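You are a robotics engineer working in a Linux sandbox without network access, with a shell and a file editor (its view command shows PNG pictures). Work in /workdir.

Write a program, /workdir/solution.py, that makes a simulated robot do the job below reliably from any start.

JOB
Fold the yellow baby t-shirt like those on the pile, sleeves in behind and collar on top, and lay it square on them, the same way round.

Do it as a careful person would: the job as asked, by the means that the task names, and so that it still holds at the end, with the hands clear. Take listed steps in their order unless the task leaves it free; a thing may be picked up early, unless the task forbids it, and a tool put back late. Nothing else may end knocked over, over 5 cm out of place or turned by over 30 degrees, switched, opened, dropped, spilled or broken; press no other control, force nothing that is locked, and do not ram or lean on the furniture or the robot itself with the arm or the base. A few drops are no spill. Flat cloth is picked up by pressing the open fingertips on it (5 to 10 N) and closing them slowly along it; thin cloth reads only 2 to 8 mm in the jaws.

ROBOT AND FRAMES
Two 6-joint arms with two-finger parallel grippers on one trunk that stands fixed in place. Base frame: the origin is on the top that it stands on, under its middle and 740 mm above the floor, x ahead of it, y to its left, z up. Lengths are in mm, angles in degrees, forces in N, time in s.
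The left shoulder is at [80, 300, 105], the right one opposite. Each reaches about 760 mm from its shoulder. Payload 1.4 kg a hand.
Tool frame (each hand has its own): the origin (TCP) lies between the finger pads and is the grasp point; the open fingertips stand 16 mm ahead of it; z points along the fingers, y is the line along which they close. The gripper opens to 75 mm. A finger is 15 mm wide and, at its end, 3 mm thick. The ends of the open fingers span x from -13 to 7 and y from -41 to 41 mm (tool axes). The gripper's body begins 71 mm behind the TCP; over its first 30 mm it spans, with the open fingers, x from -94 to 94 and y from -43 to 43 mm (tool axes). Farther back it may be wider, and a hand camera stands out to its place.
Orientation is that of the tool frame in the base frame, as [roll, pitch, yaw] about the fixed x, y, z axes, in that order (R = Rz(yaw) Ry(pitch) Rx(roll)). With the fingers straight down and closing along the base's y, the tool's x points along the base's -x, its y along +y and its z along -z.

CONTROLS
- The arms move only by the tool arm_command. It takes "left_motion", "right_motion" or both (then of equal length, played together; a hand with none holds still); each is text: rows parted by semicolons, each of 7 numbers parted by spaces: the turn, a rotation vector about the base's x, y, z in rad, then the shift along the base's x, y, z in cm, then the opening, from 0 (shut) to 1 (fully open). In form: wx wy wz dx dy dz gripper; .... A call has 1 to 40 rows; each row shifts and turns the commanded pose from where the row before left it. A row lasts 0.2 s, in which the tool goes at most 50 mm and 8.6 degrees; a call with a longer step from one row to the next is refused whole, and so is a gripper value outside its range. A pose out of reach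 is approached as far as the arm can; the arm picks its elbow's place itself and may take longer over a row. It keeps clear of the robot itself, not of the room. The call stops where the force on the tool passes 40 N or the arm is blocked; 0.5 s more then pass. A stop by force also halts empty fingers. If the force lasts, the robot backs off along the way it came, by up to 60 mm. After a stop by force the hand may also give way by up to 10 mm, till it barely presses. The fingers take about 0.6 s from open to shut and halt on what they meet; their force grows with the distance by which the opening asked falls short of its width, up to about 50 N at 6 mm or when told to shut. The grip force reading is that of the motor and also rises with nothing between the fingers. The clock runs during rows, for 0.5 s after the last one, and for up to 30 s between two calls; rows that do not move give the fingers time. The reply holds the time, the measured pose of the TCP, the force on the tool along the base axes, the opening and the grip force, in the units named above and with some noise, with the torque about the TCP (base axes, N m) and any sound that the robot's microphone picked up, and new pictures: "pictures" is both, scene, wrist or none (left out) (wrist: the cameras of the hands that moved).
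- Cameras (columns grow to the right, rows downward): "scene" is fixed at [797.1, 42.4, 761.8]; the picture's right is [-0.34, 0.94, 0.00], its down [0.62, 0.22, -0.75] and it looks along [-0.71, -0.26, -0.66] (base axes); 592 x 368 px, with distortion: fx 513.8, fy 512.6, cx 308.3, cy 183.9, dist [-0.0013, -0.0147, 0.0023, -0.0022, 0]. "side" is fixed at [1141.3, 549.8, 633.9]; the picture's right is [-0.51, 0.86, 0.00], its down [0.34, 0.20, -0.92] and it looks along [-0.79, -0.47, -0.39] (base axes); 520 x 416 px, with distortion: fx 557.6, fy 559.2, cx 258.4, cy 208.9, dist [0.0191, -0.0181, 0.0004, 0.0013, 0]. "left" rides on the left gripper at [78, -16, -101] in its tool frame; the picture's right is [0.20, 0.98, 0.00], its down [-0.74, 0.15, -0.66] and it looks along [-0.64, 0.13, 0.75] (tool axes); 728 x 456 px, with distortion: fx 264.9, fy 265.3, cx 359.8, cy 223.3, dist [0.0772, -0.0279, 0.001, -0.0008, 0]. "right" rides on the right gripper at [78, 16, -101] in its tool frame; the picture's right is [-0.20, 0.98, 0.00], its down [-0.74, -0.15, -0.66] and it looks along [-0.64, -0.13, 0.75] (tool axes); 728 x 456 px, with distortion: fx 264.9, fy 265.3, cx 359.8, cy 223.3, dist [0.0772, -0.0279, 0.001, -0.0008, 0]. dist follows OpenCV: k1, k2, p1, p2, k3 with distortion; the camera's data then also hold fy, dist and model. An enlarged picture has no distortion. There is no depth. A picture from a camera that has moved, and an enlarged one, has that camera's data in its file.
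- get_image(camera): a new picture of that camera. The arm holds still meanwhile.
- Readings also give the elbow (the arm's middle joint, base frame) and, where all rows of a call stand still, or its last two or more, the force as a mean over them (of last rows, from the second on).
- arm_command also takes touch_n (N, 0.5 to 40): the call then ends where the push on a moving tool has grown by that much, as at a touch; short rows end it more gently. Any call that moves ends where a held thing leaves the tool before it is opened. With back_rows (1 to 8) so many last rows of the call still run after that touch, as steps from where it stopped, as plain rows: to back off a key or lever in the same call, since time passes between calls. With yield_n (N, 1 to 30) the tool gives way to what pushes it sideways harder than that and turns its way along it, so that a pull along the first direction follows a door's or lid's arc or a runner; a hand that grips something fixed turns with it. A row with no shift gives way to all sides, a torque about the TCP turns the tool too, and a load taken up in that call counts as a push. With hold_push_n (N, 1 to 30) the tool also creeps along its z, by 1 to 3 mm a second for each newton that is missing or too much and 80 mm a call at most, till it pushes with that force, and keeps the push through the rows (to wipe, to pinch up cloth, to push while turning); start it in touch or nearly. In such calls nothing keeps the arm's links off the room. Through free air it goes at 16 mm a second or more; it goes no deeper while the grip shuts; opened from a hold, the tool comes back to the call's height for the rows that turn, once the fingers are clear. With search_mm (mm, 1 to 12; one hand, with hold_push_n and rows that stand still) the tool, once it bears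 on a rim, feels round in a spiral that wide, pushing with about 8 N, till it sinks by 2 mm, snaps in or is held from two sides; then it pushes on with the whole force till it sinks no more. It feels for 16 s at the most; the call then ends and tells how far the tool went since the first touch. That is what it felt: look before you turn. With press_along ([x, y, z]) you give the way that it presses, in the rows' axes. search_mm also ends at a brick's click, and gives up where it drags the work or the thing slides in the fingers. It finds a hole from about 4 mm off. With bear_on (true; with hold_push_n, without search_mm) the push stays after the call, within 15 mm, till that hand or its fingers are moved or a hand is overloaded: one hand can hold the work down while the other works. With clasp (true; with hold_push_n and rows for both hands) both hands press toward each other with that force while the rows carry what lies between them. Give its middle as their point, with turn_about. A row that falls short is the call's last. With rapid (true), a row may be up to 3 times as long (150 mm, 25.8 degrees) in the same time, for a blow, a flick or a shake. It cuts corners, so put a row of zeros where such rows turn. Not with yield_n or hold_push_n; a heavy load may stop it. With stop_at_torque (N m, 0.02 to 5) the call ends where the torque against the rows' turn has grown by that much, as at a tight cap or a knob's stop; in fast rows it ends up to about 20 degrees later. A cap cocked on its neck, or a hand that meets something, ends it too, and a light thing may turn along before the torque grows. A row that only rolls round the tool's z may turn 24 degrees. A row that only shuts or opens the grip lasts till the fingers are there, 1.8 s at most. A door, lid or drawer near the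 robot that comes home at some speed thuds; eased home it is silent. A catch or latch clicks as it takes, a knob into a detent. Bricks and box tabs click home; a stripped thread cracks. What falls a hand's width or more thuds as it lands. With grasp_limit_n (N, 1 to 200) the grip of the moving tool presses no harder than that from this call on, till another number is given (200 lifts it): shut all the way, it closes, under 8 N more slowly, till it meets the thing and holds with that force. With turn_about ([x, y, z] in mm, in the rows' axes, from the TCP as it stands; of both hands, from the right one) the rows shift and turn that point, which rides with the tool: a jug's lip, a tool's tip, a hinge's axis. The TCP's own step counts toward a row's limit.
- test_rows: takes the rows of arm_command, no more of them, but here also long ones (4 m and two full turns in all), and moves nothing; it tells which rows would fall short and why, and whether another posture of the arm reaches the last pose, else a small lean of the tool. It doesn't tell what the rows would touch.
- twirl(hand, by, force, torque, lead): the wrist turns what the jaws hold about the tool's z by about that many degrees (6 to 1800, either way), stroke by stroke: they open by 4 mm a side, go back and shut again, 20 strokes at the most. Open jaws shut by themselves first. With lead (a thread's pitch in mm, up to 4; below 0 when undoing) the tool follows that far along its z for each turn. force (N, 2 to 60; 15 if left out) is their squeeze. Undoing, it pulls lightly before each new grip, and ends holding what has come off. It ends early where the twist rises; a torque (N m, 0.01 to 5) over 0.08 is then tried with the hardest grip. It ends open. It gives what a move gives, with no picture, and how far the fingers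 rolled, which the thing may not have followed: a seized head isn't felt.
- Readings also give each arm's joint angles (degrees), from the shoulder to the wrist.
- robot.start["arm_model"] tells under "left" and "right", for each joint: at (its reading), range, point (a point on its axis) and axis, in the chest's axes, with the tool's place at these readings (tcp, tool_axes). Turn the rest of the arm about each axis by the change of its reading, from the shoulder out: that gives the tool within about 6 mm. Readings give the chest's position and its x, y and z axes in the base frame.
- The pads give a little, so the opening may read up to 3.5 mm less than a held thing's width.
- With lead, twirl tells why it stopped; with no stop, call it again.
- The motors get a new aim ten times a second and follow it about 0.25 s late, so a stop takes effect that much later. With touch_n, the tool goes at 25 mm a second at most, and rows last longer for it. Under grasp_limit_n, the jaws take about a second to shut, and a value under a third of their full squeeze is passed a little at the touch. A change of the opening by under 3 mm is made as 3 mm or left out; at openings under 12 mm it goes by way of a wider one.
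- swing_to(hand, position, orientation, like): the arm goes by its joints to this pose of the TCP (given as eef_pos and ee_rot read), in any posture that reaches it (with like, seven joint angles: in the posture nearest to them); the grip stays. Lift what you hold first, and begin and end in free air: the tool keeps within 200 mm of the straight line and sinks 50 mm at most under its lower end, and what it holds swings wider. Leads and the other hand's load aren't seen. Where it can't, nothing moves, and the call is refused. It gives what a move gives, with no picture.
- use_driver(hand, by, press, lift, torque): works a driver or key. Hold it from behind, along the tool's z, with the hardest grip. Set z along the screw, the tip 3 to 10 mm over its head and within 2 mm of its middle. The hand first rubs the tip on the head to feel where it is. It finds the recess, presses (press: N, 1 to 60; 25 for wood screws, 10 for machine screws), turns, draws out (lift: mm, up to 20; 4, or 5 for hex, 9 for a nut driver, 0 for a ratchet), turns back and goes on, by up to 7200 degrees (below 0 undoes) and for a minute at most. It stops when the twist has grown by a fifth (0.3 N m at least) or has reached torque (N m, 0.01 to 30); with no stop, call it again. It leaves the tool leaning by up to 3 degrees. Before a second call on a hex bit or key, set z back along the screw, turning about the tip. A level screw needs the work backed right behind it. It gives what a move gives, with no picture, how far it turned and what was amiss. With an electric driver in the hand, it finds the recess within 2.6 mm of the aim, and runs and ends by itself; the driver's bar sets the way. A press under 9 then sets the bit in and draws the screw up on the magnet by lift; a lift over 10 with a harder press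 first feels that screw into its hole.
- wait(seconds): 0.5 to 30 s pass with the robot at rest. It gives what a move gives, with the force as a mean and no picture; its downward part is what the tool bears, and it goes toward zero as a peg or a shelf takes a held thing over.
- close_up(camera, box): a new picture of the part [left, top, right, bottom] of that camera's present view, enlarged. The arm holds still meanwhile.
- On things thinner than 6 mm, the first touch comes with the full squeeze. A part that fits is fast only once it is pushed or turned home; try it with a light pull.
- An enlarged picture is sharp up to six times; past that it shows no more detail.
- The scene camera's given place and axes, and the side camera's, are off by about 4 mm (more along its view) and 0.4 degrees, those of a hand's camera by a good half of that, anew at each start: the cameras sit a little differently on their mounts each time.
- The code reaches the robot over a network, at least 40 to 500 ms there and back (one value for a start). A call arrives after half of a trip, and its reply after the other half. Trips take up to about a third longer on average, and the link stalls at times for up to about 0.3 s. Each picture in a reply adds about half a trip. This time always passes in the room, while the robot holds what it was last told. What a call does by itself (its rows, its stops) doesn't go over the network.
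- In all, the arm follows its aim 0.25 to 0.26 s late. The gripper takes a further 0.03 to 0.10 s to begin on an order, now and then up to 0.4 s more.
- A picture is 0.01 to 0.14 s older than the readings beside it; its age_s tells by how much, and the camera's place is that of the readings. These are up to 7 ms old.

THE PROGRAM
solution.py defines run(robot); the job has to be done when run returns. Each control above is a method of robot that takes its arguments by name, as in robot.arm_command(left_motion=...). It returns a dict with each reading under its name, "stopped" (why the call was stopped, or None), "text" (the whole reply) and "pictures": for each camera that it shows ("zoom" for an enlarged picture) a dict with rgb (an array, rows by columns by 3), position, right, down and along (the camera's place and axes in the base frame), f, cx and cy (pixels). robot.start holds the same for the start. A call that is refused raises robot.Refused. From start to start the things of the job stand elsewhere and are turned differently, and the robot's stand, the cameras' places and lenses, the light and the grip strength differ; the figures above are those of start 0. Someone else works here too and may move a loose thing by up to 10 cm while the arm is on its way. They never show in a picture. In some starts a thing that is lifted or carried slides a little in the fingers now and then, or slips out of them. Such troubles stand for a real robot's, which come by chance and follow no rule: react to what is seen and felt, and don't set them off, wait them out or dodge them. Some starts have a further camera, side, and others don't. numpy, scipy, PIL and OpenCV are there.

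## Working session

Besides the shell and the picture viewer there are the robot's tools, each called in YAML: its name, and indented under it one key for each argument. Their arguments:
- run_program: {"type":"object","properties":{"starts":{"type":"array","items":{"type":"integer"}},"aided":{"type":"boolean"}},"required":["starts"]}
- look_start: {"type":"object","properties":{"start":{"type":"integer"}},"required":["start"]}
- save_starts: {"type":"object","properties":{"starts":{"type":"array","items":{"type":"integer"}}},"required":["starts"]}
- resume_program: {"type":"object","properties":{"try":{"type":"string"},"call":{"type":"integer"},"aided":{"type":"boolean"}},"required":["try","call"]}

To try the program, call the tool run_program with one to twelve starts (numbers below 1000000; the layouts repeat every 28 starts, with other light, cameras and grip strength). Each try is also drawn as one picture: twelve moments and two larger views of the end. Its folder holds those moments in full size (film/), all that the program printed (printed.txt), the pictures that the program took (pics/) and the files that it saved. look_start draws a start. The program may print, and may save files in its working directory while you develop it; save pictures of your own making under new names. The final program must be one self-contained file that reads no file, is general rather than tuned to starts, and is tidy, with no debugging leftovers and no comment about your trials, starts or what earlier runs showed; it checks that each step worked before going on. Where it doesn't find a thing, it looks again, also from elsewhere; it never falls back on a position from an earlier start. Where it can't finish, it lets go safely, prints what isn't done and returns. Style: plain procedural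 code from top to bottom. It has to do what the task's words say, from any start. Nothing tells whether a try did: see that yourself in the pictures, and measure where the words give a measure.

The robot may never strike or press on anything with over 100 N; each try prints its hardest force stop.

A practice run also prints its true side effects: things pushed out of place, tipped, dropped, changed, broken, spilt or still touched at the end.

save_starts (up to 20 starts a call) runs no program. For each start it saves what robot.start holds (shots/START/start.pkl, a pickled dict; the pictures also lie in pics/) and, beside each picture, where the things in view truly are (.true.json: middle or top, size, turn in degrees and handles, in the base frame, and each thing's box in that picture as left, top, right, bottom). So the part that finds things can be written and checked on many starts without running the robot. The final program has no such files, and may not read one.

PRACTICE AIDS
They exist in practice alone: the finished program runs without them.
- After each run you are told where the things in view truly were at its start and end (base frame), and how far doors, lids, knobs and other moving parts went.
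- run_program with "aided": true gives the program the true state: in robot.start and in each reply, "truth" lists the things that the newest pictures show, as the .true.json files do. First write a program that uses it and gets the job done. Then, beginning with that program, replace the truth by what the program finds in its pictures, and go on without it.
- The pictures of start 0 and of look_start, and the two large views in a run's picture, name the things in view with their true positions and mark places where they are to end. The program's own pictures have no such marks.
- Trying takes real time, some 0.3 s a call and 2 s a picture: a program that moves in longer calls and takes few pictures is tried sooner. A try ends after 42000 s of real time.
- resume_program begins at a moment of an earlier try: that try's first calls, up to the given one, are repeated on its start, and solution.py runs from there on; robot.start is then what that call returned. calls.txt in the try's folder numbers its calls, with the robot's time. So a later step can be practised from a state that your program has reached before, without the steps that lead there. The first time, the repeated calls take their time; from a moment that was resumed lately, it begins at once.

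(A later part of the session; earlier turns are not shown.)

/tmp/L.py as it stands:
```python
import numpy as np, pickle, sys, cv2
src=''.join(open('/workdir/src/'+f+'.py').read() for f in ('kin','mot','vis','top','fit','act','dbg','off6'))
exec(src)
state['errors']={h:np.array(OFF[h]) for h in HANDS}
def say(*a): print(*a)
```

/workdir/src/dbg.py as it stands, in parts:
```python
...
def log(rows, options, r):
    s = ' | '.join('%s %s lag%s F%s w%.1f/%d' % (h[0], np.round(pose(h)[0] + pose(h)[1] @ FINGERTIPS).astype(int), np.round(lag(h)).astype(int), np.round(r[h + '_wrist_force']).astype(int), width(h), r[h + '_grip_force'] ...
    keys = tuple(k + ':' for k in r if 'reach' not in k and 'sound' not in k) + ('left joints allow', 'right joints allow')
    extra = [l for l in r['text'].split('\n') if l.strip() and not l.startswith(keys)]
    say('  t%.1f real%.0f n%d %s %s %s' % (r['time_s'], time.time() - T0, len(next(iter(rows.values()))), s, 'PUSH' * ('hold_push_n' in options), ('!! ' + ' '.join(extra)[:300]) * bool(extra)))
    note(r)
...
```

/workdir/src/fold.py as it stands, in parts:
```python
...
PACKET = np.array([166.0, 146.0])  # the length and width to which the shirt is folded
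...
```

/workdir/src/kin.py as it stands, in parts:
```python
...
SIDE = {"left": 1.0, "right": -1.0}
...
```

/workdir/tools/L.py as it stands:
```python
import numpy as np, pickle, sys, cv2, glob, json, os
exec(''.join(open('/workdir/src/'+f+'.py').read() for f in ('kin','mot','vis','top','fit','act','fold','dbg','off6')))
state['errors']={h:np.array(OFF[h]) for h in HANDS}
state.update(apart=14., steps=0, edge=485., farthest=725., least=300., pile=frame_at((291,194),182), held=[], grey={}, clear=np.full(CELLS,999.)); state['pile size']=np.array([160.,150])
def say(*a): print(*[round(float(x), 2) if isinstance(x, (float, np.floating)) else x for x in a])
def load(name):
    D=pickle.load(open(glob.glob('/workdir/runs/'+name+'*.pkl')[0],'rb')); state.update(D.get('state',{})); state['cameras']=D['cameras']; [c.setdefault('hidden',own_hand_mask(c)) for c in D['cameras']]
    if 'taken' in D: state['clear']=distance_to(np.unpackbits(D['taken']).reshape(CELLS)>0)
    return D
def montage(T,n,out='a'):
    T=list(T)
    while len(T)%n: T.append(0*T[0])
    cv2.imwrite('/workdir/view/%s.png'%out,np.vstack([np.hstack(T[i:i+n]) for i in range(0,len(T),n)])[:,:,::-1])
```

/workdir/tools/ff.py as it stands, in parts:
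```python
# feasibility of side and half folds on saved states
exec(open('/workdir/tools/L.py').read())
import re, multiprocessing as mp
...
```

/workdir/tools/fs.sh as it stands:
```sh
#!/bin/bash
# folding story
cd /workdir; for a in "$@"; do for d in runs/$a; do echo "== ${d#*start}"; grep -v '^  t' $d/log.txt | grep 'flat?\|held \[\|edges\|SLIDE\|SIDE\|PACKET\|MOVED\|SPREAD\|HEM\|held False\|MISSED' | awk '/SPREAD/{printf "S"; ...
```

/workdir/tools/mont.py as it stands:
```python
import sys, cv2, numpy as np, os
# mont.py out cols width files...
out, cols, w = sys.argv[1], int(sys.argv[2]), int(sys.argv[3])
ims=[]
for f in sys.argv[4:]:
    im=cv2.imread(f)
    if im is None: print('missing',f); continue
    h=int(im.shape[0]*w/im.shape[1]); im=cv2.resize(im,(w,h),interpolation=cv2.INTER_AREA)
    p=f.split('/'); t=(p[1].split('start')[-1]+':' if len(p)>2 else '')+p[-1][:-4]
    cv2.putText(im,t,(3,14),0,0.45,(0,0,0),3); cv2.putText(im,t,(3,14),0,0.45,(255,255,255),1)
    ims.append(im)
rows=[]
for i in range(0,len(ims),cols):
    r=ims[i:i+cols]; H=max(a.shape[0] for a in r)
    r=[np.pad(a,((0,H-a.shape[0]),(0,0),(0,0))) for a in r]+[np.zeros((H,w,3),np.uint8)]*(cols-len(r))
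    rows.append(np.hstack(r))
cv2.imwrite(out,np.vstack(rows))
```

run_program:
  starts: [161,162,166,167,168,171,173,175,177,180,185,187]
  aided: true

```text
start 161: the program ran to its end; ended at 406 s after 145 calls; force stops 0; side effects: none; picture: runs/071_start161/film.png
truly, at the start (base frame, mm): baby t-shirt middle [288.0, -178.0, 28.0], its own corners (two of the hem, then the upper outer ends) [[306.0, -153.0, 1.0], [271.0, -138.0, 1.0], [237.0, -214.0, 1.0], [333.0, -89.0, 24.0]], the middle of its top edge [359.0, -218.0, 8.0], 25% lying open; folded baby t-shirt middle [306.0, 208.0, 30.0], turned 90.0 degrees; folded baby t-shirt middle [310.0, 206.0, 10.0], turned 88.0 degrees
truly, at the end (base frame, mm): baby t-shirt middle [304.0, 207.0, 53.0], its own corners (two of the hem, then the upper outer ends) [[229.0, 168.0, 50.0], [234.0, 287.0, 48.0], [289.0, 281.0, 51.0], [276.0, 196.0, 48.0]], the middle of its top edge [213.0, 190.0, 47.0], 31% lying open
Not done: practice time is up

start 162: the program ran to its end; ended at 443 s after 152 calls; force stops 0; side effects: none; picture: runs/071_start162/film.png
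truly, at the start (base frame, mm): baby t-shirt middle [273.0, -189.0, 28.0], its own corners (two of the hem, then the upper outer ends) [[303.0, -181.0, 1.0], [285.0, -147.0, 1.0], [212.0, -185.0, 1.0], [364.0, -148.0, 24.0]], the middle of its top edge [305.0, -264.0, 8.0], 25% lying open; folded baby t-shirt middle [279.0, 180.0, 30.0], turned 96.0 degrees; folded baby t-shirt middle [283.0, 177.0, 10.0], turned 93.0 degrees
truly, at the end (base frame, mm): baby t-shirt middle [284.0, 187.0, 54.0], its own corners (two of the hem, then the upper outer ends) [[229.0, 158.0, 58.0], [216.0, 241.0, 50.0], [258.0, 257.0, 55.0], [254.0, 165.0, 45.0]], the middle of its top edge [199.0, 195.0, 42.0], 27% lying open; folded baby t-shirt middle [279.0, 180.0, 30.0], turned 96.0 degrees
Not done: practice time is up

start 166: the program ran to its end; ended at 355 s after 131 calls; force stops 0; side effects: none; picture: runs/071_start166/film.png
truly, at the start (base frame, mm): baby t-shirt middle [232.0, -226.0, 28.0], its own corners (two of the hem, then the upper outer ends) [[259.0, -211.0, 1.0], [234.0, -182.0, 1.0], [171.0, -236.0, 1.0], [311.0, -164.0, 24.0]], the middle of its top edge [280.0, -291.0, 8.0], 25% lying open; folded baby t-shirt middle [328.0, 161.0, 30.0], turned 92.0 degrees; folded baby t-shirt middle [331.0, 159.0, 10.0], turned 89.0 degrees
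truly, at the end (base frame, mm): baby t-shirt middle [332.0, 168.0, 53.0], its own corners (two of the hem, then the upper outer ends) [[258.0, 117.0, 51.0], [269.0, 212.0, 50.0], [295.0, 221.0, 52.0], [285.0, 167.0, 45.0]], the middle of its top edge [242.0, 173.0, 42.0], 31% lying open; folded baby t-shirt middle [328.0, 161.0, 30.0], turned 92.0 degrees
The t-shirt lies folded on the pile.

start 167: the program ran to its end; ended at 373 s after 136 calls; force stops 0; side effects: none; picture: runs/071_start167/film.png
truly, at the start (base frame, mm): baby t-shirt middle [275.0, -105.0, 28.0], its own corners (two of the hem, then the upper outer ends) [[306.0, -98.0, 1.0], [288.0, -63.0, 1.0], [214.0, -99.0, 1.0], [368.0, -67.0, 24.0]], the middle of its top edge [304.0, -181.0, 8.0], 25% lying open; folded baby t-shirt middle [252.0, 256.0, 30.0], turned 95.0 degrees; folded baby t-shirt middle [256.0, 254.0, 10.0], turned 93.0 degrees
truly, at the end (base frame, mm): baby t-shirt middle [253.0, 267.0, 55.0], its own corners (two of the hem, then the upper outer ends) [[206.0, 230.0, 51.0], [195.0, 290.0, 55.0], [185.0, 291.0, 54.0], [209.0, 250.0, 46.0]], the middle of its top edge [161.0, 264.0, 42.0], 27% lying open
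Not done: practice time is up

start 168: the program ran to its end; ended at 507 s after 155 calls; force stops 0; side effects: none; picture: runs/071_start168/film.png
truly, at the start (base frame, mm): baby t-shirt middle [244.0, -260.0, 28.0], its own corners (two of the hem, then the upper outer ends) [[265.0, -237.0, 1.0], [231.0, -218.0, 1.0], [189.0, -289.0, 1.0], [299.0, -176.0, 24.0]], the middle of its top edge [310.0, -307.0, 8.0], 25% lying open; folded baby t-shirt middle [265.0, 149.0, 30.0], turned 90.0 degrees; folded baby t-shirt middle [269.0, 146.0, 10.0], turned 87.0 degrees
truly, at the end (base frame, mm): baby t-shirt middle [219.0, -172.0, 9.0], its own corners (two of the hem, then the upper outer ends) [[144.0, 32.0, 3.0], [325.0, -106.0, 18.0], [212.0, -315.0, 1.0], [327.0, -124.0, 9.0]], the middle of its top edge [236.0, -310.0, 6.0], 47% lying open; folded baby t-shirt middle [266.0, 150.0, 30.0], turned 89.0 degrees
Not done: practice time is up

start 171: the program ran to its end; ended at 348 s after 130 calls; force stops 0; side effects: none; picture: runs/071_start171/film.png
truly, at the start (base frame, mm): baby t-shirt middle [311.0, -202.0, 28.0], its own corners (two of the hem, then the upper outer ends) [[334.0, -182.0, 1.0], [304.0, -158.0, 1.0], [252.0, -223.0, 1.0], [377.0, -127.0, 24.0]], the middle of its top edge [369.0, -258.0, 8.0], 25% lying open; folded baby t-shirt middle [320.0, 184.0, 30.0], turned 92.0 degrees; folded baby t-shirt middle [323.0, 181.0, 10.0], turned 89.0 degrees
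truly, at the end (base frame, mm): baby t-shirt middle [315.0, 191.0, 53.0], its own corners (two of the hem, then the upper outer ends) [[225.0, 153.0, 46.0], [242.0, 242.0, 49.0], [277.0, 268.0, 61.0], [291.0, 184.0, 52.0]], the middle of its top edge [234.0, 185.0, 47.0], 29% lying open; folded baby t-shirt middle [320.0, 184.0, 30.0], turned 92.0 degrees
The t-shirt lies folded on the pile.

start 173: the program ran to its end; ended at 449 s after 141 calls; force stops 0; side effects: none; picture: runs/071_start173/film.png
truly, at the start (base frame, mm): baby t-shirt middle [190.0, -110.0, 28.0], its own corners (two of the hem, then the upper outer ends) [[212.0, -88.0, 1.0], [180.0, -67.0, 1.0], [134.0, -135.0, 1.0], [250.0, -30.0, 24.0]], the middle of its top edge [253.0, -161.0, 8.0], 25% lying open; folded baby t-shirt middle [239.0, 199.0, 30.0], turned 91.0 degrees; folded baby t-shirt middle [242.0, 196.0, 10.0], turned 89.0 degrees
truly, at the end (base frame, mm): baby t-shirt middle [234.0, -152.0, 7.0], its own corners (two of the hem, then the upper outer ends) [[316.0, -76.0, 2.0], [184.0, 62.0, 2.0], [382.0, -95.0, 12.0], [256.0, -317.0, 3.0]], the middle of its top edge [271.0, -279.0, 4.0], 54% lying open
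Not done: practice time is up

start 175: the program ran to its end; ended at 408 s after 145 calls; force stops 0; side effects: none; picture: runs/071_start175/film.png
truly, at the start (base frame, mm): baby t-shirt middle [222.0, -182.0, 28.0], its own corners (two of the hem, then the upper outer ends) [[193.0, -193.0, 1.0], [214.0, -225.0, 1.0], [284.0, -182.0, 1.0], [135.0, -231.0, 24.0]], the middle of its top edge [185.0, -110.0, 8.0], 25% lying open; shallow wash basket middle [421.0, 227.0, 28.0], turned -82.0 degrees; folded baby t-shirt middle [125.0, -557.0, 30.0], turned -89.0 degrees
truly, at the end (base frame, mm): baby t-shirt middle [261.0, -99.0, 6.0], its own corners (two of the hem, then the upper outer ends) [[341.0, -265.0, 2.0], [212.0, -271.0, 16.0], [323.0, -47.0, 12.0], [405.0, -25.0, 9.0]], the middle of its top edge [224.0, 53.0, 8.0], 67% lying open
Not done: practice time is up

start 177: the program ran to its end; ended at 466 s after 182 calls; force stops 0; side effects: none; picture: runs/071_start177/film.png
truly, at the start (base frame, mm): baby t-shirt middle [275.0, -191.0, 28.0], its own corners (two of the hem, then the upper outer ends) [[300.0, -172.0, 1.0], [271.0, -147.0, 1.0], [216.0, -209.0, 1.0], [345.0, -119.0, 24.0]], the middle of its top edge [332.0, -249.0, 8.0], 25% lying open; folded baby t-shirt middle [288.0, 192.0, 30.0], turned 90.0 degrees; folded baby t-shirt middle [292.0, 189.0, 10.0], turned 87.0 degrees
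truly, at the end (base frame, mm): baby t-shirt middle [297.0, 188.0, 53.0], its own corners (two of the hem, then the upper outer ends) [[248.0, 94.0, 38.0], [237.0, 237.0, 47.0], [232.0, 183.0, 41.0], [254.0, 194.0, 47.0]], the middle of its top edge [196.0, 187.0, 41.0], 32% lying open
Not done: practice time is up

start 180: the program ran to its end; ended at 428 s after 142 calls; force stops 0; side effects: none; picture: runs/071_start180/film.png
truly, at the start (base frame, mm): baby t-shirt middle [194.0, -146.0, 28.0], its own corners (two of the hem, then the upper outer ends) [[225.0, -142.0, 1.0], [212.0, -106.0, 1.0], [134.0, -131.0, 1.0], [290.0, -119.0, 24.0]], the middle of its top edge [213.0, -225.0, 8.0], 25% lying open; folded baby t-shirt middle [224.0, 141.0, 30.0], turned 90.0 degrees; folded baby t-shirt middle [227.0, 138.0, 10.0], turned 88.0 degrees
truly, at the end (base frame, mm): baby t-shirt middle [183.0, -28.0, 19.0], its own corners (two of the hem, then the upper outer ends) [[161.0, -221.0, 8.0], [326.0, -70.0, 3.0], [200.0, 42.0, 1.0], [163.0, 30.0, 10.0]], the middle of its top edge [168.0, 65.0, 15.0], 35% lying open; folded baby t-shirt middle [224.0, 150.0, 30.0], turned 84.0 degrees
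Not done: practice time is up

start 185: the program ran to its end; ended at 454 s after 160 calls; force stops 0; side effects: none; picture: runs/071_start185/film.png
truly, at the start (base frame, mm): baby t-shirt middle [277.0, -228.0, 28.0], its own corners (two of the hem, then the upper outer ends) [[294.0, -202.0, 1.0], [259.0, -188.0, 1.0], [228.0, -264.0, 1.0], [319.0, -137.0, 24.0]], the middle of its top edge [350.0, -264.0, 8.0], 25% lying open; folded baby t-shirt middle [270.0, 141.0, 30.0], turned 95.0 degrees; folded baby t-shirt middle [274.0, 139.0, 10.0], turned 92.0 degrees
truly, at the end (base frame, mm): baby t-shirt middle [339.0, -113.0, 5.0], its own corners (two of the hem, then the upper outer ends) [[170.0, -247.0, 17.0], [179.0, -27.0, 29.0], [447.0, -7.0, 10.0], [444.0, -275.0, 10.0]], the middle of its top edge [493.0, -88.0, 1.0], 86% lying open; folded baby t-shirt middle [270.0, 141.0, 30.0], turned 95.0 degrees
Not done: practice time is up

start 187: the program ran to its end; ended at 398 s after 131 calls; force stops 0; side effects: none; picture: runs/071_start187/film.png
truly, at the start (base frame, mm): baby t-shirt middle [217.0, -186.0, 28.0], its own corners (two of the hem, then the upper outer ends) [[189.0, -200.0, 1.0], [214.0, -230.0, 1.0], [278.0, -179.0, 1.0], [136.0, -244.0, 24.0]], the middle of its top edge [172.0, -119.0, 8.0], 25% lying open; shallow wash basket middle [394.0, 261.0, 28.0], turned -79.0 degrees; folded baby t-shirt middle [139.0, -537.0, 30.0], turned -86.0 degrees; folded baby t-shirt middle [135.0, -535.0, 10.0], turned -88.0 degrees
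truly, at the end (base frame, mm): baby t-shirt middle [133.0, -545.0, 54.0], its own corners (two of the hem, then the upper outer ends) [[198.0, -509.0, 48.0], [185.0, -565.0, 47.0], [171.0, -596.0, 52.0], [166.0, -517.0, 57.0]], the middle of its top edge [216.0, -567.0, 25.0], 28% lying open
The t-shirt lies folded on the pile.
```

```bash
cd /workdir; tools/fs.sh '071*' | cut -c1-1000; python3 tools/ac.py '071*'
```

```text
== 161
SSSSU sl [167 166]; e[161 -71] 1.2 neck;H sl [154 172]; e[175 -86] 2.4 neck;LEFT; h[100 103 109 52]; h[79 77 81 26]; e[168 -91] 4.2 [68 71 70 69 67 67 66] [126 126 125 126 162 167 145] 0.63;SLIDE; e[174 -19] -4.0 [71 73 71 69 67 68 68] [126 126 125 127 171 193 153] 3.24;RIGHT; h[65 66 70 77]; e[168 -30] -0.8 [71 73 72 69 65 62 57] [67 61 60 66 69 76 82] 1.18;PACKET [336 -30] -7.01 [156 140] 156.08 0.94;PACKET [405 -63] 174.17 [170 155] 162.48 0.88;PACKET [381 213] -177.93 [174 177] 165.84 0.89;
== 162
SMright;Mright;Mright;SSSH sl [172 159]; e[309 24] -89.4 neck;H sl [169 170]; e[167 -97] 3.4 neck;LEFT; h[65 70 82 83]; h[63 64 75 34]; e[162 -104] 5.4 [68 68 68 67 66 65 65] [127 126 126 126 130 167 158] 0.58;SLIDE; e[171 -22] -3.1 [69 69 69 67 66 67 66] [126 126 126 126 160 192 166] 2.39;RIGHT; h[66 66 70 70]; e[167 -28] -3.2 [69 69 69 68 66 66 63] [68 65 67 69 69 70 73] 1.11;PACKET [335 -39] -5.11 [164 136] 164.47 0.92;PACKET [393 -62] 171.06 [172 145] 164.19 0.94;PACKET [360 185] -173.74 [170 154] 161.52 0.95;
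== 166
SSH sl [159 164]; e[305 20] -88.1 neck;H sl [173 163]; e[173 -128] 2.6 neck;LEFT; h[82 103 108 98]; h[60 78 86 74]; e[162 -146] 7.3 [76 76 74 72 70 70 69] [124 122 123 125 132 160 158] 0.49;SLIDE; e[172 -23] -3.5 [76 78 77 74 72 72 71] [123 122 123 125 168 196 165] 4.24;RIGHT; h[71 73 76 78]; e[167 -34] -1.9 [76 78 76 75 72 70 65] [59 59 61 65 69 74 80] 0.72;PACKET [325 -32] -6.68 [166 143] 166.24 0.96;PACKET [390 -75] 166.61 [178 162] 170.04 0.89;PACKET [411 160] -179.65 [174 162] 165.54 0.94;
== 167
SSH sl [157 161]; e[307 21] -88.9 neck;H sl [168 169]; e[157 -25] 1.5 neck;LEFT; h[68 70 70 39]; e[153 -32] 3.6 [59 61 63 65 65 63 65] [126 124 124 125 146 156 157] 1.07;RIGHT; h[60 86 91 77]; h[58 69 77 61]; e[151 -41] 5.9 [58 61 63 65 64 61 61] [67 64 64 65 65 66 67] 0.82;PACKET [311 -28] 4.3 [167 129] 166.61 0.96;PACKET [393 -67] 175.28 [178 158] 170.41 0.87;PACKET [341 264] -174.29 [182 151] 174.29 0.94;PACKET [329 269] 179.91 [179 165] 170.99 0.88;
== 168
SSSSU sl [158 158]; e[311 29] -85.1 neck;H sl [172 195]; e[306 20] -88.0 neck;H sl [168 145]; e[310 23] -87.4 neck;H sl [169 159]; e[316 32] -90.5 neck;H sl [168 150]; e[310 29] -90.9 neck;H sl [150 158]; e[142 -143] -1.5 neck;LEFT; h[85 88 93 100]; h[71 73 76 78]; e[135 -150] 0.9 [66 66 68 65 71 80 84] [118 123 121 123 150 145 136] 0.54;SLIDE; e[145 -40] -2.2 [70 72 75 70 77 83 84] [117 122 123 123 170 197 155] 7.96;RIGHT; h[72 74 79 69]; e[139 -55] -0.1 [71 71 74 71 75 76 74] [56 50 47 51 52 73 86] 2.96;S
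== 171
SSH sl [157 162]; e[308 26] -87.7 neck;H sl [149 165]; e[169 -105] 2.9 neck;LEFT; h[84 87 93 61]; h[74 72 75 78]; e[164 -107] 3.7 [65 69 71 73 71 81 72] [126 127 128 128 141 169 153] 1.2;SLIDE; e[172 -29] -1.8 [68 73 76 77 77 86 74] [126 127 128 129 173 182 157] 5.73;RIGHT; h[60 67 68 17]; e[169 -36] -1.0 [68 72 75 77 77 85 73] [70 66 66 66 66 67 75] 0.9;PACKET [334 -34] -2.39 [163 157] 162.84 0.89;PACKET [387 -62] 173.11 [169 166] 161.24 0.88;PACKET [391 178] -177.74 [166 166] 157.77 0.88;
== 173
SSSH sl [150 174]; e[306 22] -90.8 neck;H sl [155 189]; e[143 -95] 4.8 neck;SLIDE; e[133 -82] 0.9 [115 109 118 122 138 150 127] [120 119 120 123 169 188 147] 3.0;LEFT; h[90 93 101 49]; h[69 70 78 28]; e[130 -82] 0.8 [64 72 73 73 71 69 67] [120 119 120 123 169 188 150] 0.99;SLIDE; e[135 -39] 2.3 [73 78 80 79 77 75 73] [120 119 119 122 173 190 149] 4.01;RIGHT; h[66 69 70 0]; e[131 -53] 5.6 [73 79 79 79 77 71 66] [61 50 55 63 69 78 85] 1.98;SSU sl [182 199]; e[124 -92] -5.5 neck;S
== 175
SSSMright;H sl [155 173]; e[309 20] -87.1 neck;H sl [165 146]; e[176 -128] 3.0 neck;LEFT; h[74 82 88 88]; h[70 74 80 87]; e[169 -137] 5.8 [69 67 65 64 61 60 62] [125 126 128 130 141 151 143] 1.82;SLIDE; e[173 -19] -6.0 [71 70 69 67 63 66 68] [126 126 128 130 160 190 154] 5.89;RIGHT; h[73 74 78 78]; e[164 -32] -3.2 [71 69 69 67 63 65 63] [66 66 70 73 73 77 83] 1.3;PACKET [324 -45] -5.54 [166 143] 166.38 0.95;PACKET [401 -57] 179.2 [185 159] 177.22 0.89;PACKET [42 -555] -3.28 [167 159] 172.22 0.91;SS
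== 177
SMright;Mright;Mright;SSMright;Mright;Mright;SSMright;Mright;Mright;SSU sl [194 160]; e[167 -97] -1.9 neck;H sl [193 175]; e[170 -101] 0.3 neck;SLIDE; e[161 -139] 3.7 [128 130 132 134 178 202 151] [124 122 120 119 164 139 104] 2.53;LEFT; h[57 57 61 69]; e[154 -143] 5.2 [65 67 67 64 62 59 60] [124 122 121 119 164 146 110] 2.56;SLIDE; e[166 -25] -4.0 [67 70 71 67 65 65 72] [124 122 121 120 159 177 124] 5.32;RIGHT; h[63 66 70 75]; e[163 -25] -4.6 [67 69 71 68 66 62 63] [76 69 68 68 69 73 76] 1.33;PACKET [321 -38] -6.93 [172 141] 171.61 0.94;PACKET [390 -75] 170.06 [180 162] 171.67 0.88;
== 180
SSHH sl [171 198]; e[137 -129] 4.1 neck;SLIDE; e[121 -128] 0.0 [120 124 125 124 125 161 167] [125 126 128 131 175 202 165] 6.8;LEFT; h[62 79 83 84]; h[61 74 77 79]; e[114 -132] 1.6 [67 70 71 71 69 68 67] [126 126 128 130 175 204 175] 3.05;SLIDE; e[130 -44] 4.2 [72 75 75 74 71 69 67] [126 126 128 130 177 207 174] 2.46;RIGHT; h[65 67 75 82]; e[127 -49] 4.0 [72 76 76 74 71 65 60] [71 60 56 62 66 68 85] 4.63;PACKET [287 -36] 0.23 [157 145] 160.54 0.95;PACKET [362 -78] 178.53 [181 158] 173.32 0.89;PACKET [311 143] -174.83 [174 178] 168.32 0.86;SS
== 185
SMright;Mright;Mright;SSH sl [163 154]; e[310 27] -88.5 neck;HSSU sl [157 180]; e[153 -137] 6.5 neck;SSHSSU
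== 187
SSSH sl [156 173]; e[306 26] -85.1 neck;HH sl [162 166]; e[170 -89] 2.8 neck;LEFT; h[-50 -26 94 102]; h[69 69 71 78]; e[167 -88] 2.9 [65 65 65 64 63 64 63] [127 128 128 130 132 170 157] 0.18;SLIDE; e[172 -19] -4.4 [65 66 66 65 65 67 66] [128 128 129 130 158 181 162] 2.46;RIGHT; h[63 64 67 68]; e[170 -24] -2.8 [66 66 66 65 64 62 59] [74 66 66 67 69 75 80] 1.17;PACKET [324 -33] -5.71 [169 142] 169.26 0.95;PACKET [397 -69] 172.44 [187 140] 178.56 0.9;
11
```

View /workdir/view/a.png

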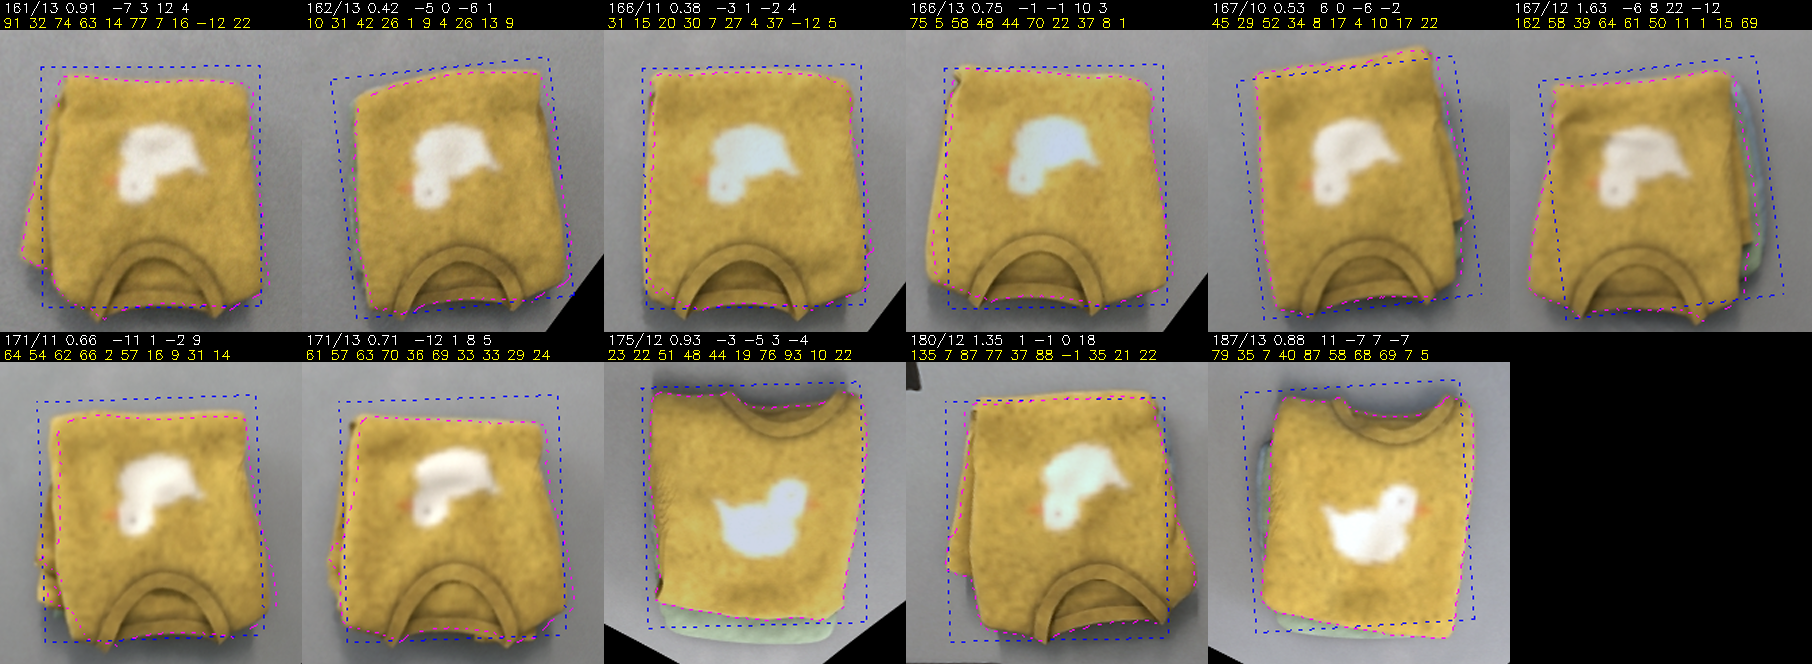

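```bash
cd /workdir; cat > tools/pm.sh <<'E'
#!/bin/bash
# pile movements
cd /workdir; for a in "$@"; do for d in runs/$a; do echo -n "${d#*start}: "; grep '^  pile \|^PACKET\|^SPREAD\|^HEM\|^SLIDE\|^SIDE\|^HALF' $d/log.txt | python3 -c "
import sys,re
p=None;a='';o=[];n=0
for l in sys.stdin:
    if 'pile' in l:
        q=list(map(float,re.findall(r'-?[\d.]+',l)[:3]))
        if p and abs(q[0]-p[0])+abs(q[1]-p[1])>9:o.append('%d%s(%d,%d,%d)'%(n,a,q[0]-p[0],q[1]-p[1],(q[2]-p[2]+180)%360-180))
        p=q;a=''
    else:a+=l[:2];n+=1
print(*o)"; done; done | grep '('
E
chmod +x tools/pm.sh; tools/pm.sh '071*'; grep -h '^  pile\|^KEPT' runs/071_start180/log.txt | cut -c1-42 | tr '\n' ';'; echo; for s in 166 167 171; do awk '/^RESULT/{f=1} f' runs/071_start$s/log.txt | grep 'pile\|PUSH' | cut -c1-150; done; python3 tools/mont.py view/a.png 5 390 runs/071_start177/top0[1-7]*.png runs/071_start162/top01*.png runs/071_start185/top0[1-9]*.png runs/071_start185/top1*.png runs/071_start168/top0[67]*.png
```

```text
166: 11PA(5,7,-4)
175: 13PAPASP(-24,1,-4)
  pile [224. 146.] -178.58 [161. 154.];KEPT top01_spread t 53.5 area 20716 cost 2;  pile [225. 145.] -179.17 [161. 155.];KEPT top02_spread t 81.5 area 42276 cost 7;  pile [225. 145.] -177.93 [162. 155.];KEPT top03_lay_by_hem t 114.8 area 67787 c;  pile [225. 145.] -178.75 [162. 154.];KEPT top04_lay_by_hem t 146.7 area 86597 c;  pile [225. 145.] -178.13 [162. 155.];KEPT top05_slide t 177.5 area 83336 cost 1;  pile [225. 144.] -178.1 [162. 155.];KEPT top06_fold_side t 195.9 area 88223 co;  pile [225. 146.] -179.62 [161. 154.];KEPT top07_slide t 224.1 area 69632 cost 2;  pile [225. 144.] -178.77 [162. 155.];KEPT top08_fold_side t 249.7 area 66977 co;  pile [225. 145.] -177.84 [162. 155.];KEPT top09_fold t 278.6 area 43243 cost 55;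  pile [224. 145.] -178.32 [162. 155.];KEPT top10_stack t 304.4 area 21654 cost 4;  pile [227. 145.] -179.0 [162. 155.];KEPT top11_stack t 332.3 area 25497 cost 8;  pile now [227. 144.] -179.48 [7272, 4222;KEPT top12_end t 361.9 area 26668 cost Non;KEPT top13_spread t 372.7 area 26954 cost ;  pile [226. 140.] -175.83 [156. 149.];KEPT top14_spread t 398.4 area 23211 cost ;
  t336.2 real3080 n10 l [391 208  39] lag[-7  4 -5] F[ 2  3 10] w7.0/24 | r [386 113  47] lag[-1  2 -5] F[-1 -4  8] w6.4/28 PUSH 
  pile now [337. 165.] -179.83 [1219, 14680, 0]
  t323.6 real2967 n10 l [325 308  44] lag[-11   1  -5] F[2 0 7] w6.8/25 | r [337 224  44] lag[-14  -9  -5] F[5 0 7] w6.8/24 PUSH 
  pile now [254. 259.] -174.4 [14681, 3369, 0]
  t353.8 real3277 n10 l [306 312  44] lag[-5  1 -5] F[ 2  0 10] w7.2/16 | r [322 230  45] lag[-13  -7  -5] F[4 2 7] w8.0/20 PUSH 
  pile now [251. 261.] -176.38 [15081, 2863, 0]
  t330.8 real2970 n10 l [375 222  39] lag[-6  5 -5] F[3 1 8] w7.4/12 | r [376 143  46] lag[-8 -6 -5] F[3 1 8] w7.2/11 PUSH 
  pile now [324. 187.] -178.35 [6199, 18541, 0]
```

View /workdir/view/a.png

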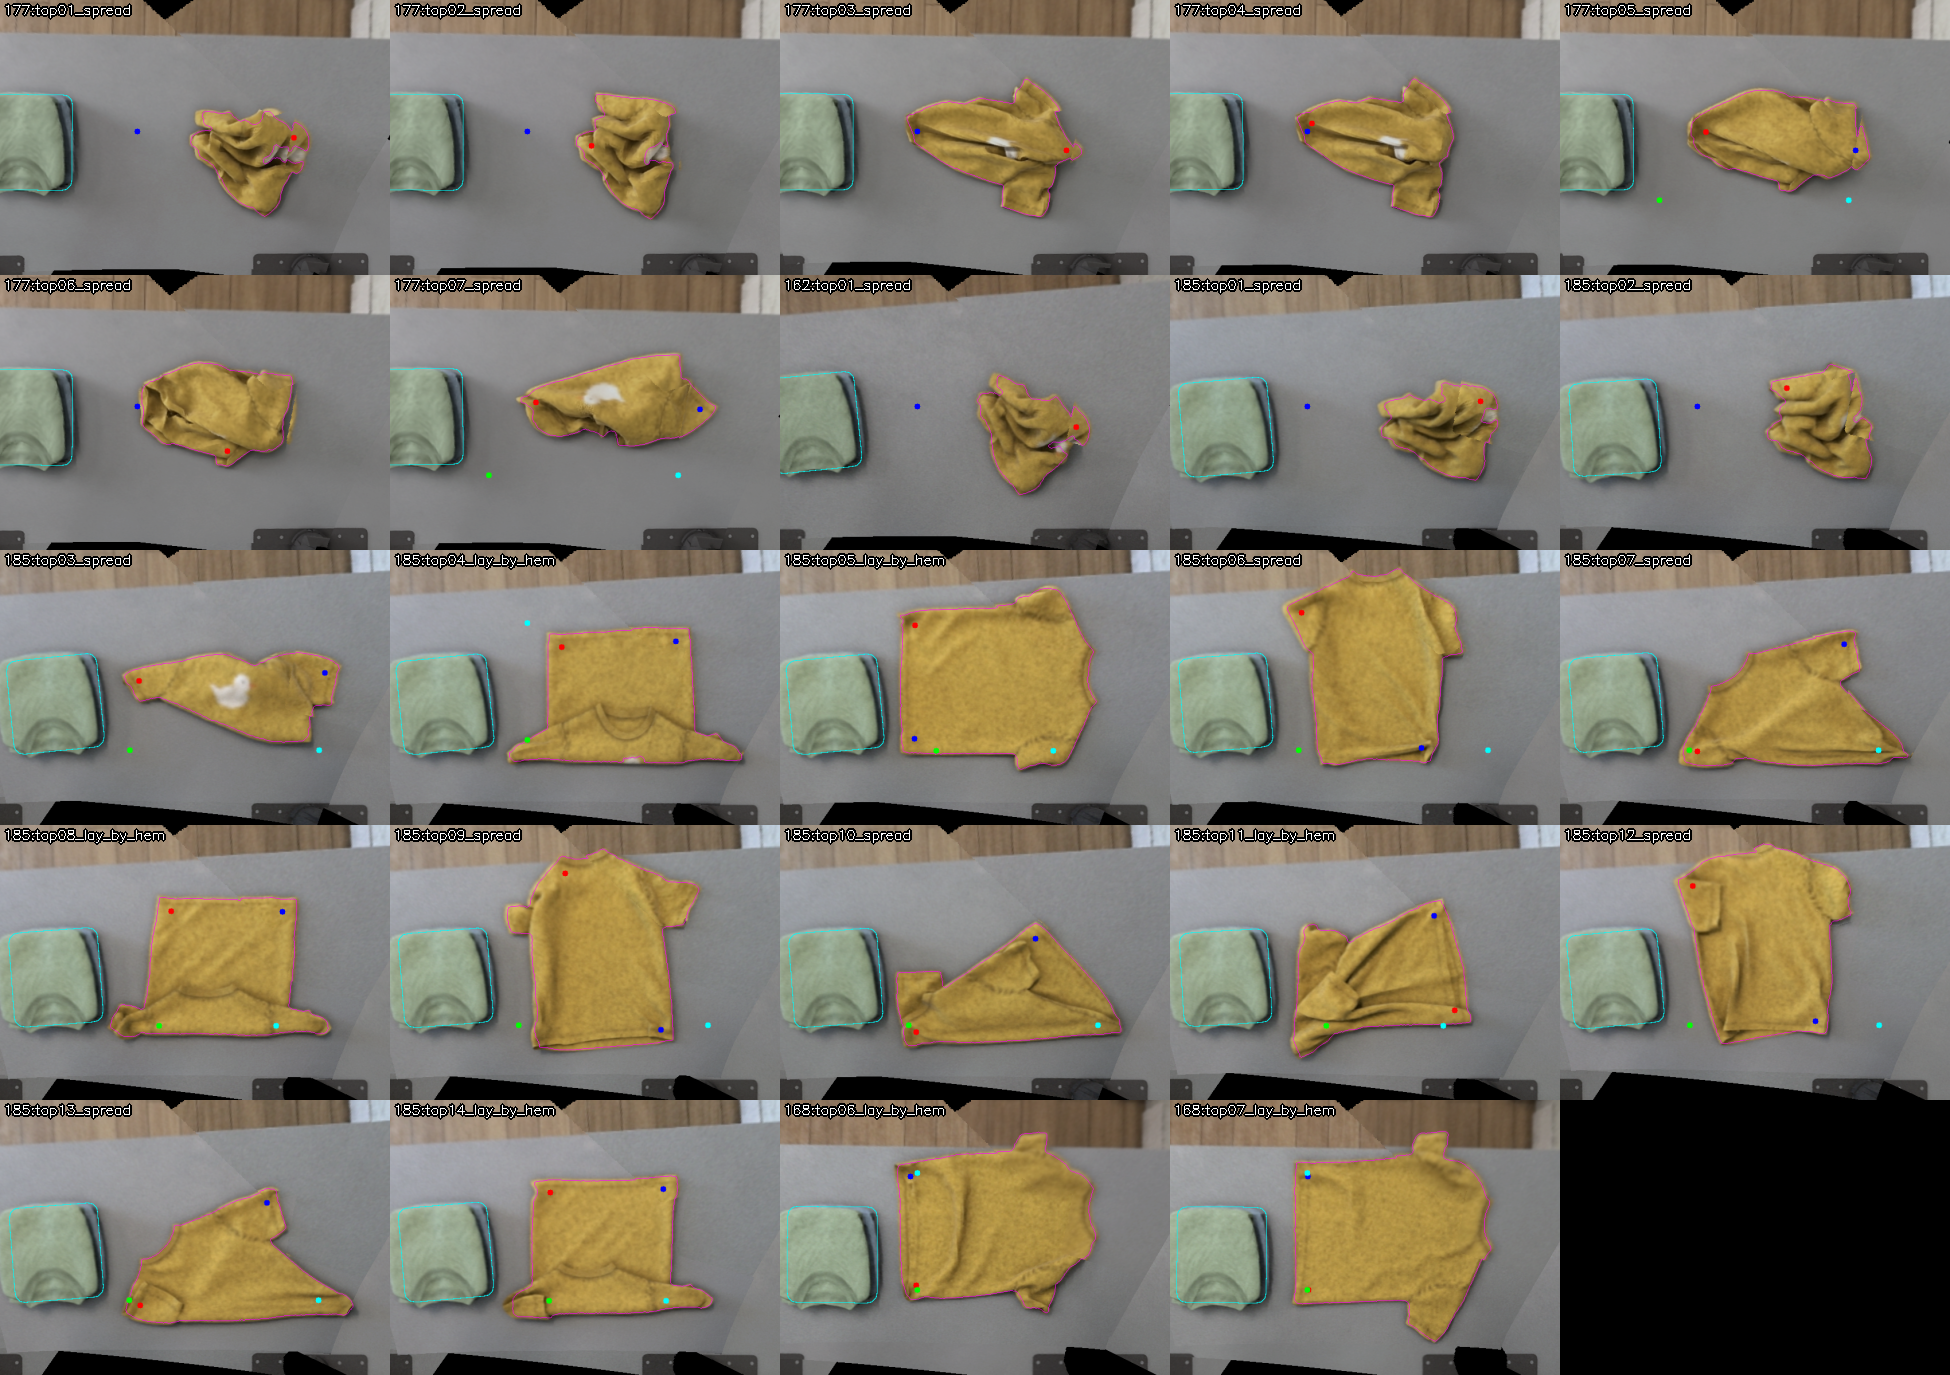

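```bash
cd /workdir; for s in 071_start175 071_start187 070_start154 070_start163 069_start119 068_start107 068_start98; do echo $s; grep -B8 -m1 '^RESULT [^f]*faults' <(tac runs/$s/log.txt | awk '/^RESULT/{n++} n==1' | tac) | grep '^  t' | head -4| cut -c1-110; done; cat > /tmp/t.py <<'E'
exec(open('/workdir/tools/L.py').read())
T=[]
for s in '071_start175 071_start187 070_start154 070_start163 069_start119 068_start107'.split():
    z=sorted(glob.glob('/workdir/runs/%s/pics/*zoom*.png'%s))[-1]; im=cv2.resize(cv2.imread(z)[:,:,::-1],(600,480)); cv2.putText(im,s,(5,20),0,0.6,(255,255,255),2); T.append(im)
montage(T,3)
E
python3 /tmp/t.py
```

```text
071_start175
  t317.9 real2841 n10 r [386 -56   0] lag[-9  2 -5] F[ 4  0 11] w4.1/54 PUSH 
  t320.7 real2895 n11 r [ 413 -163   35] lag[0 0 2] F[4 2 0] w3.8/54  
  t322.9 real2938 n8 r [ 455 -397   38] lag[-5  2 -2] F[-5  2 -2] w3.8/53  
  t328.1 real3041 n23 r [  64 -558   67] lag[1 3 1] F[0 1 0] w3.8/53  
071_start187
  t375.8 real3101 n10 r [379 -64  -3] lag[-6  1 -5] F[ 1  0 11] w4.9/56 PUSH 
  t378.4 real3147 n9 r [ 408 -163   37] lag[1 0 0] F[4 2 0] w4.6/56  
  t380.7 real3193 n8 r [ 457 -384   37] lag[-3  0 -1] F[-3  2 -1] w4.6/56  
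  t385.8 real3286 n22 r [  76 -538   68] lag[3 2 1] F[0 2 0] w4.2/56  
070_start154
  t336.7 real1835 n10 r [372 -65  -2] lag[-7  2 -5] F[ 1 -2  8] w5.9/10 PUSH 
  t339.3 real1876 n9 r [ 407 -152   35] lag[1 1 2] F[4 2 0] w4.3/53  
  t341.6 real1914 n8 r [ 483 -351   38] lag[-1 -1 -1] F[-5  0 -1] w3.9/53  
  t346.5 real1996 n21 r [ 128 -509   67] lag[1 4 1] F[ 1 -2  1] w3.9/52  
070_start163
  t370.1 real1975 n10 r [368 -66  -6] lag[-5  3 -5] F[ 2 -2 11] w6.2/10 PUSH 
  t372.6 real2015 n9 r [ 390 -164   35] lag[2 1 1] F[3 0 1] w3.6/50  
  t375.0 real2045 n8 r [ 428 -387   38] lag[-1 -1 -2] F[-4  0 -1] w3.6/50  
  t380.3 real2113 n23 r [  38 -513   68] lag[ 4 -1  1] F[2 2 0] w3.6/50  
069_start119
  t360.5 real2186 n10 r [373 -64   1] lag[-6  2 -5] F[ 5  0 10] w6.1/13 PUSH 
  t363.1 real2229 n9 r [ 403 -166   35] lag[1 1 2] F[ 1 -1 -1] w4.5/54  
  t365.6 real2267 n8 r [ 454 -406   37] lag[-1  1 -1] F[-4  1 -2] w4.5/53  
  t370.9 real2355 n23 r [  57 -555   68] lag[3 2 1] F[ 2  2 -1] w4.3/53  
068_start107
  t538.8 real2597 n10 r [381 -70  -5] lag[-7  1 -5] F[ 2  1 10] w4.5/49 PUSH 
  t541.6 real2633 n10 r [ 403 -172   36] lag[-1  0  1] F[5 1 1] w4.3/50  
  t543.9 real2664 n8 r [ 429 -394   37] lag[-2 -1 -1] F[-5  1 -1] w4.3/50  
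  t549.0 real2732 n22 r [  50 -517   65] lag[ 0 -2  3] F[ 0  2 -2] w4.2/49  
068_start98
  t433.8 real2029 n10 r [375 -76  -4] lag[-6  2 -5] F[ 4 -1 11] w6.5/9 PUSH 
  t436.1 real2055 n8 r [ 412 -160   35] lag[-1  0  2] F[4 1 1] w3.7/53  
  t438.4 real2081 n8 r [ 486 -363   38] lag[ 1 -2  0] F[-5  1 -1] w3.7/52  
  t443.5 real2151 n22 r [ 148 -512   68] lag[0 3 0] F[-1 -1  2] w3.7/52  
```

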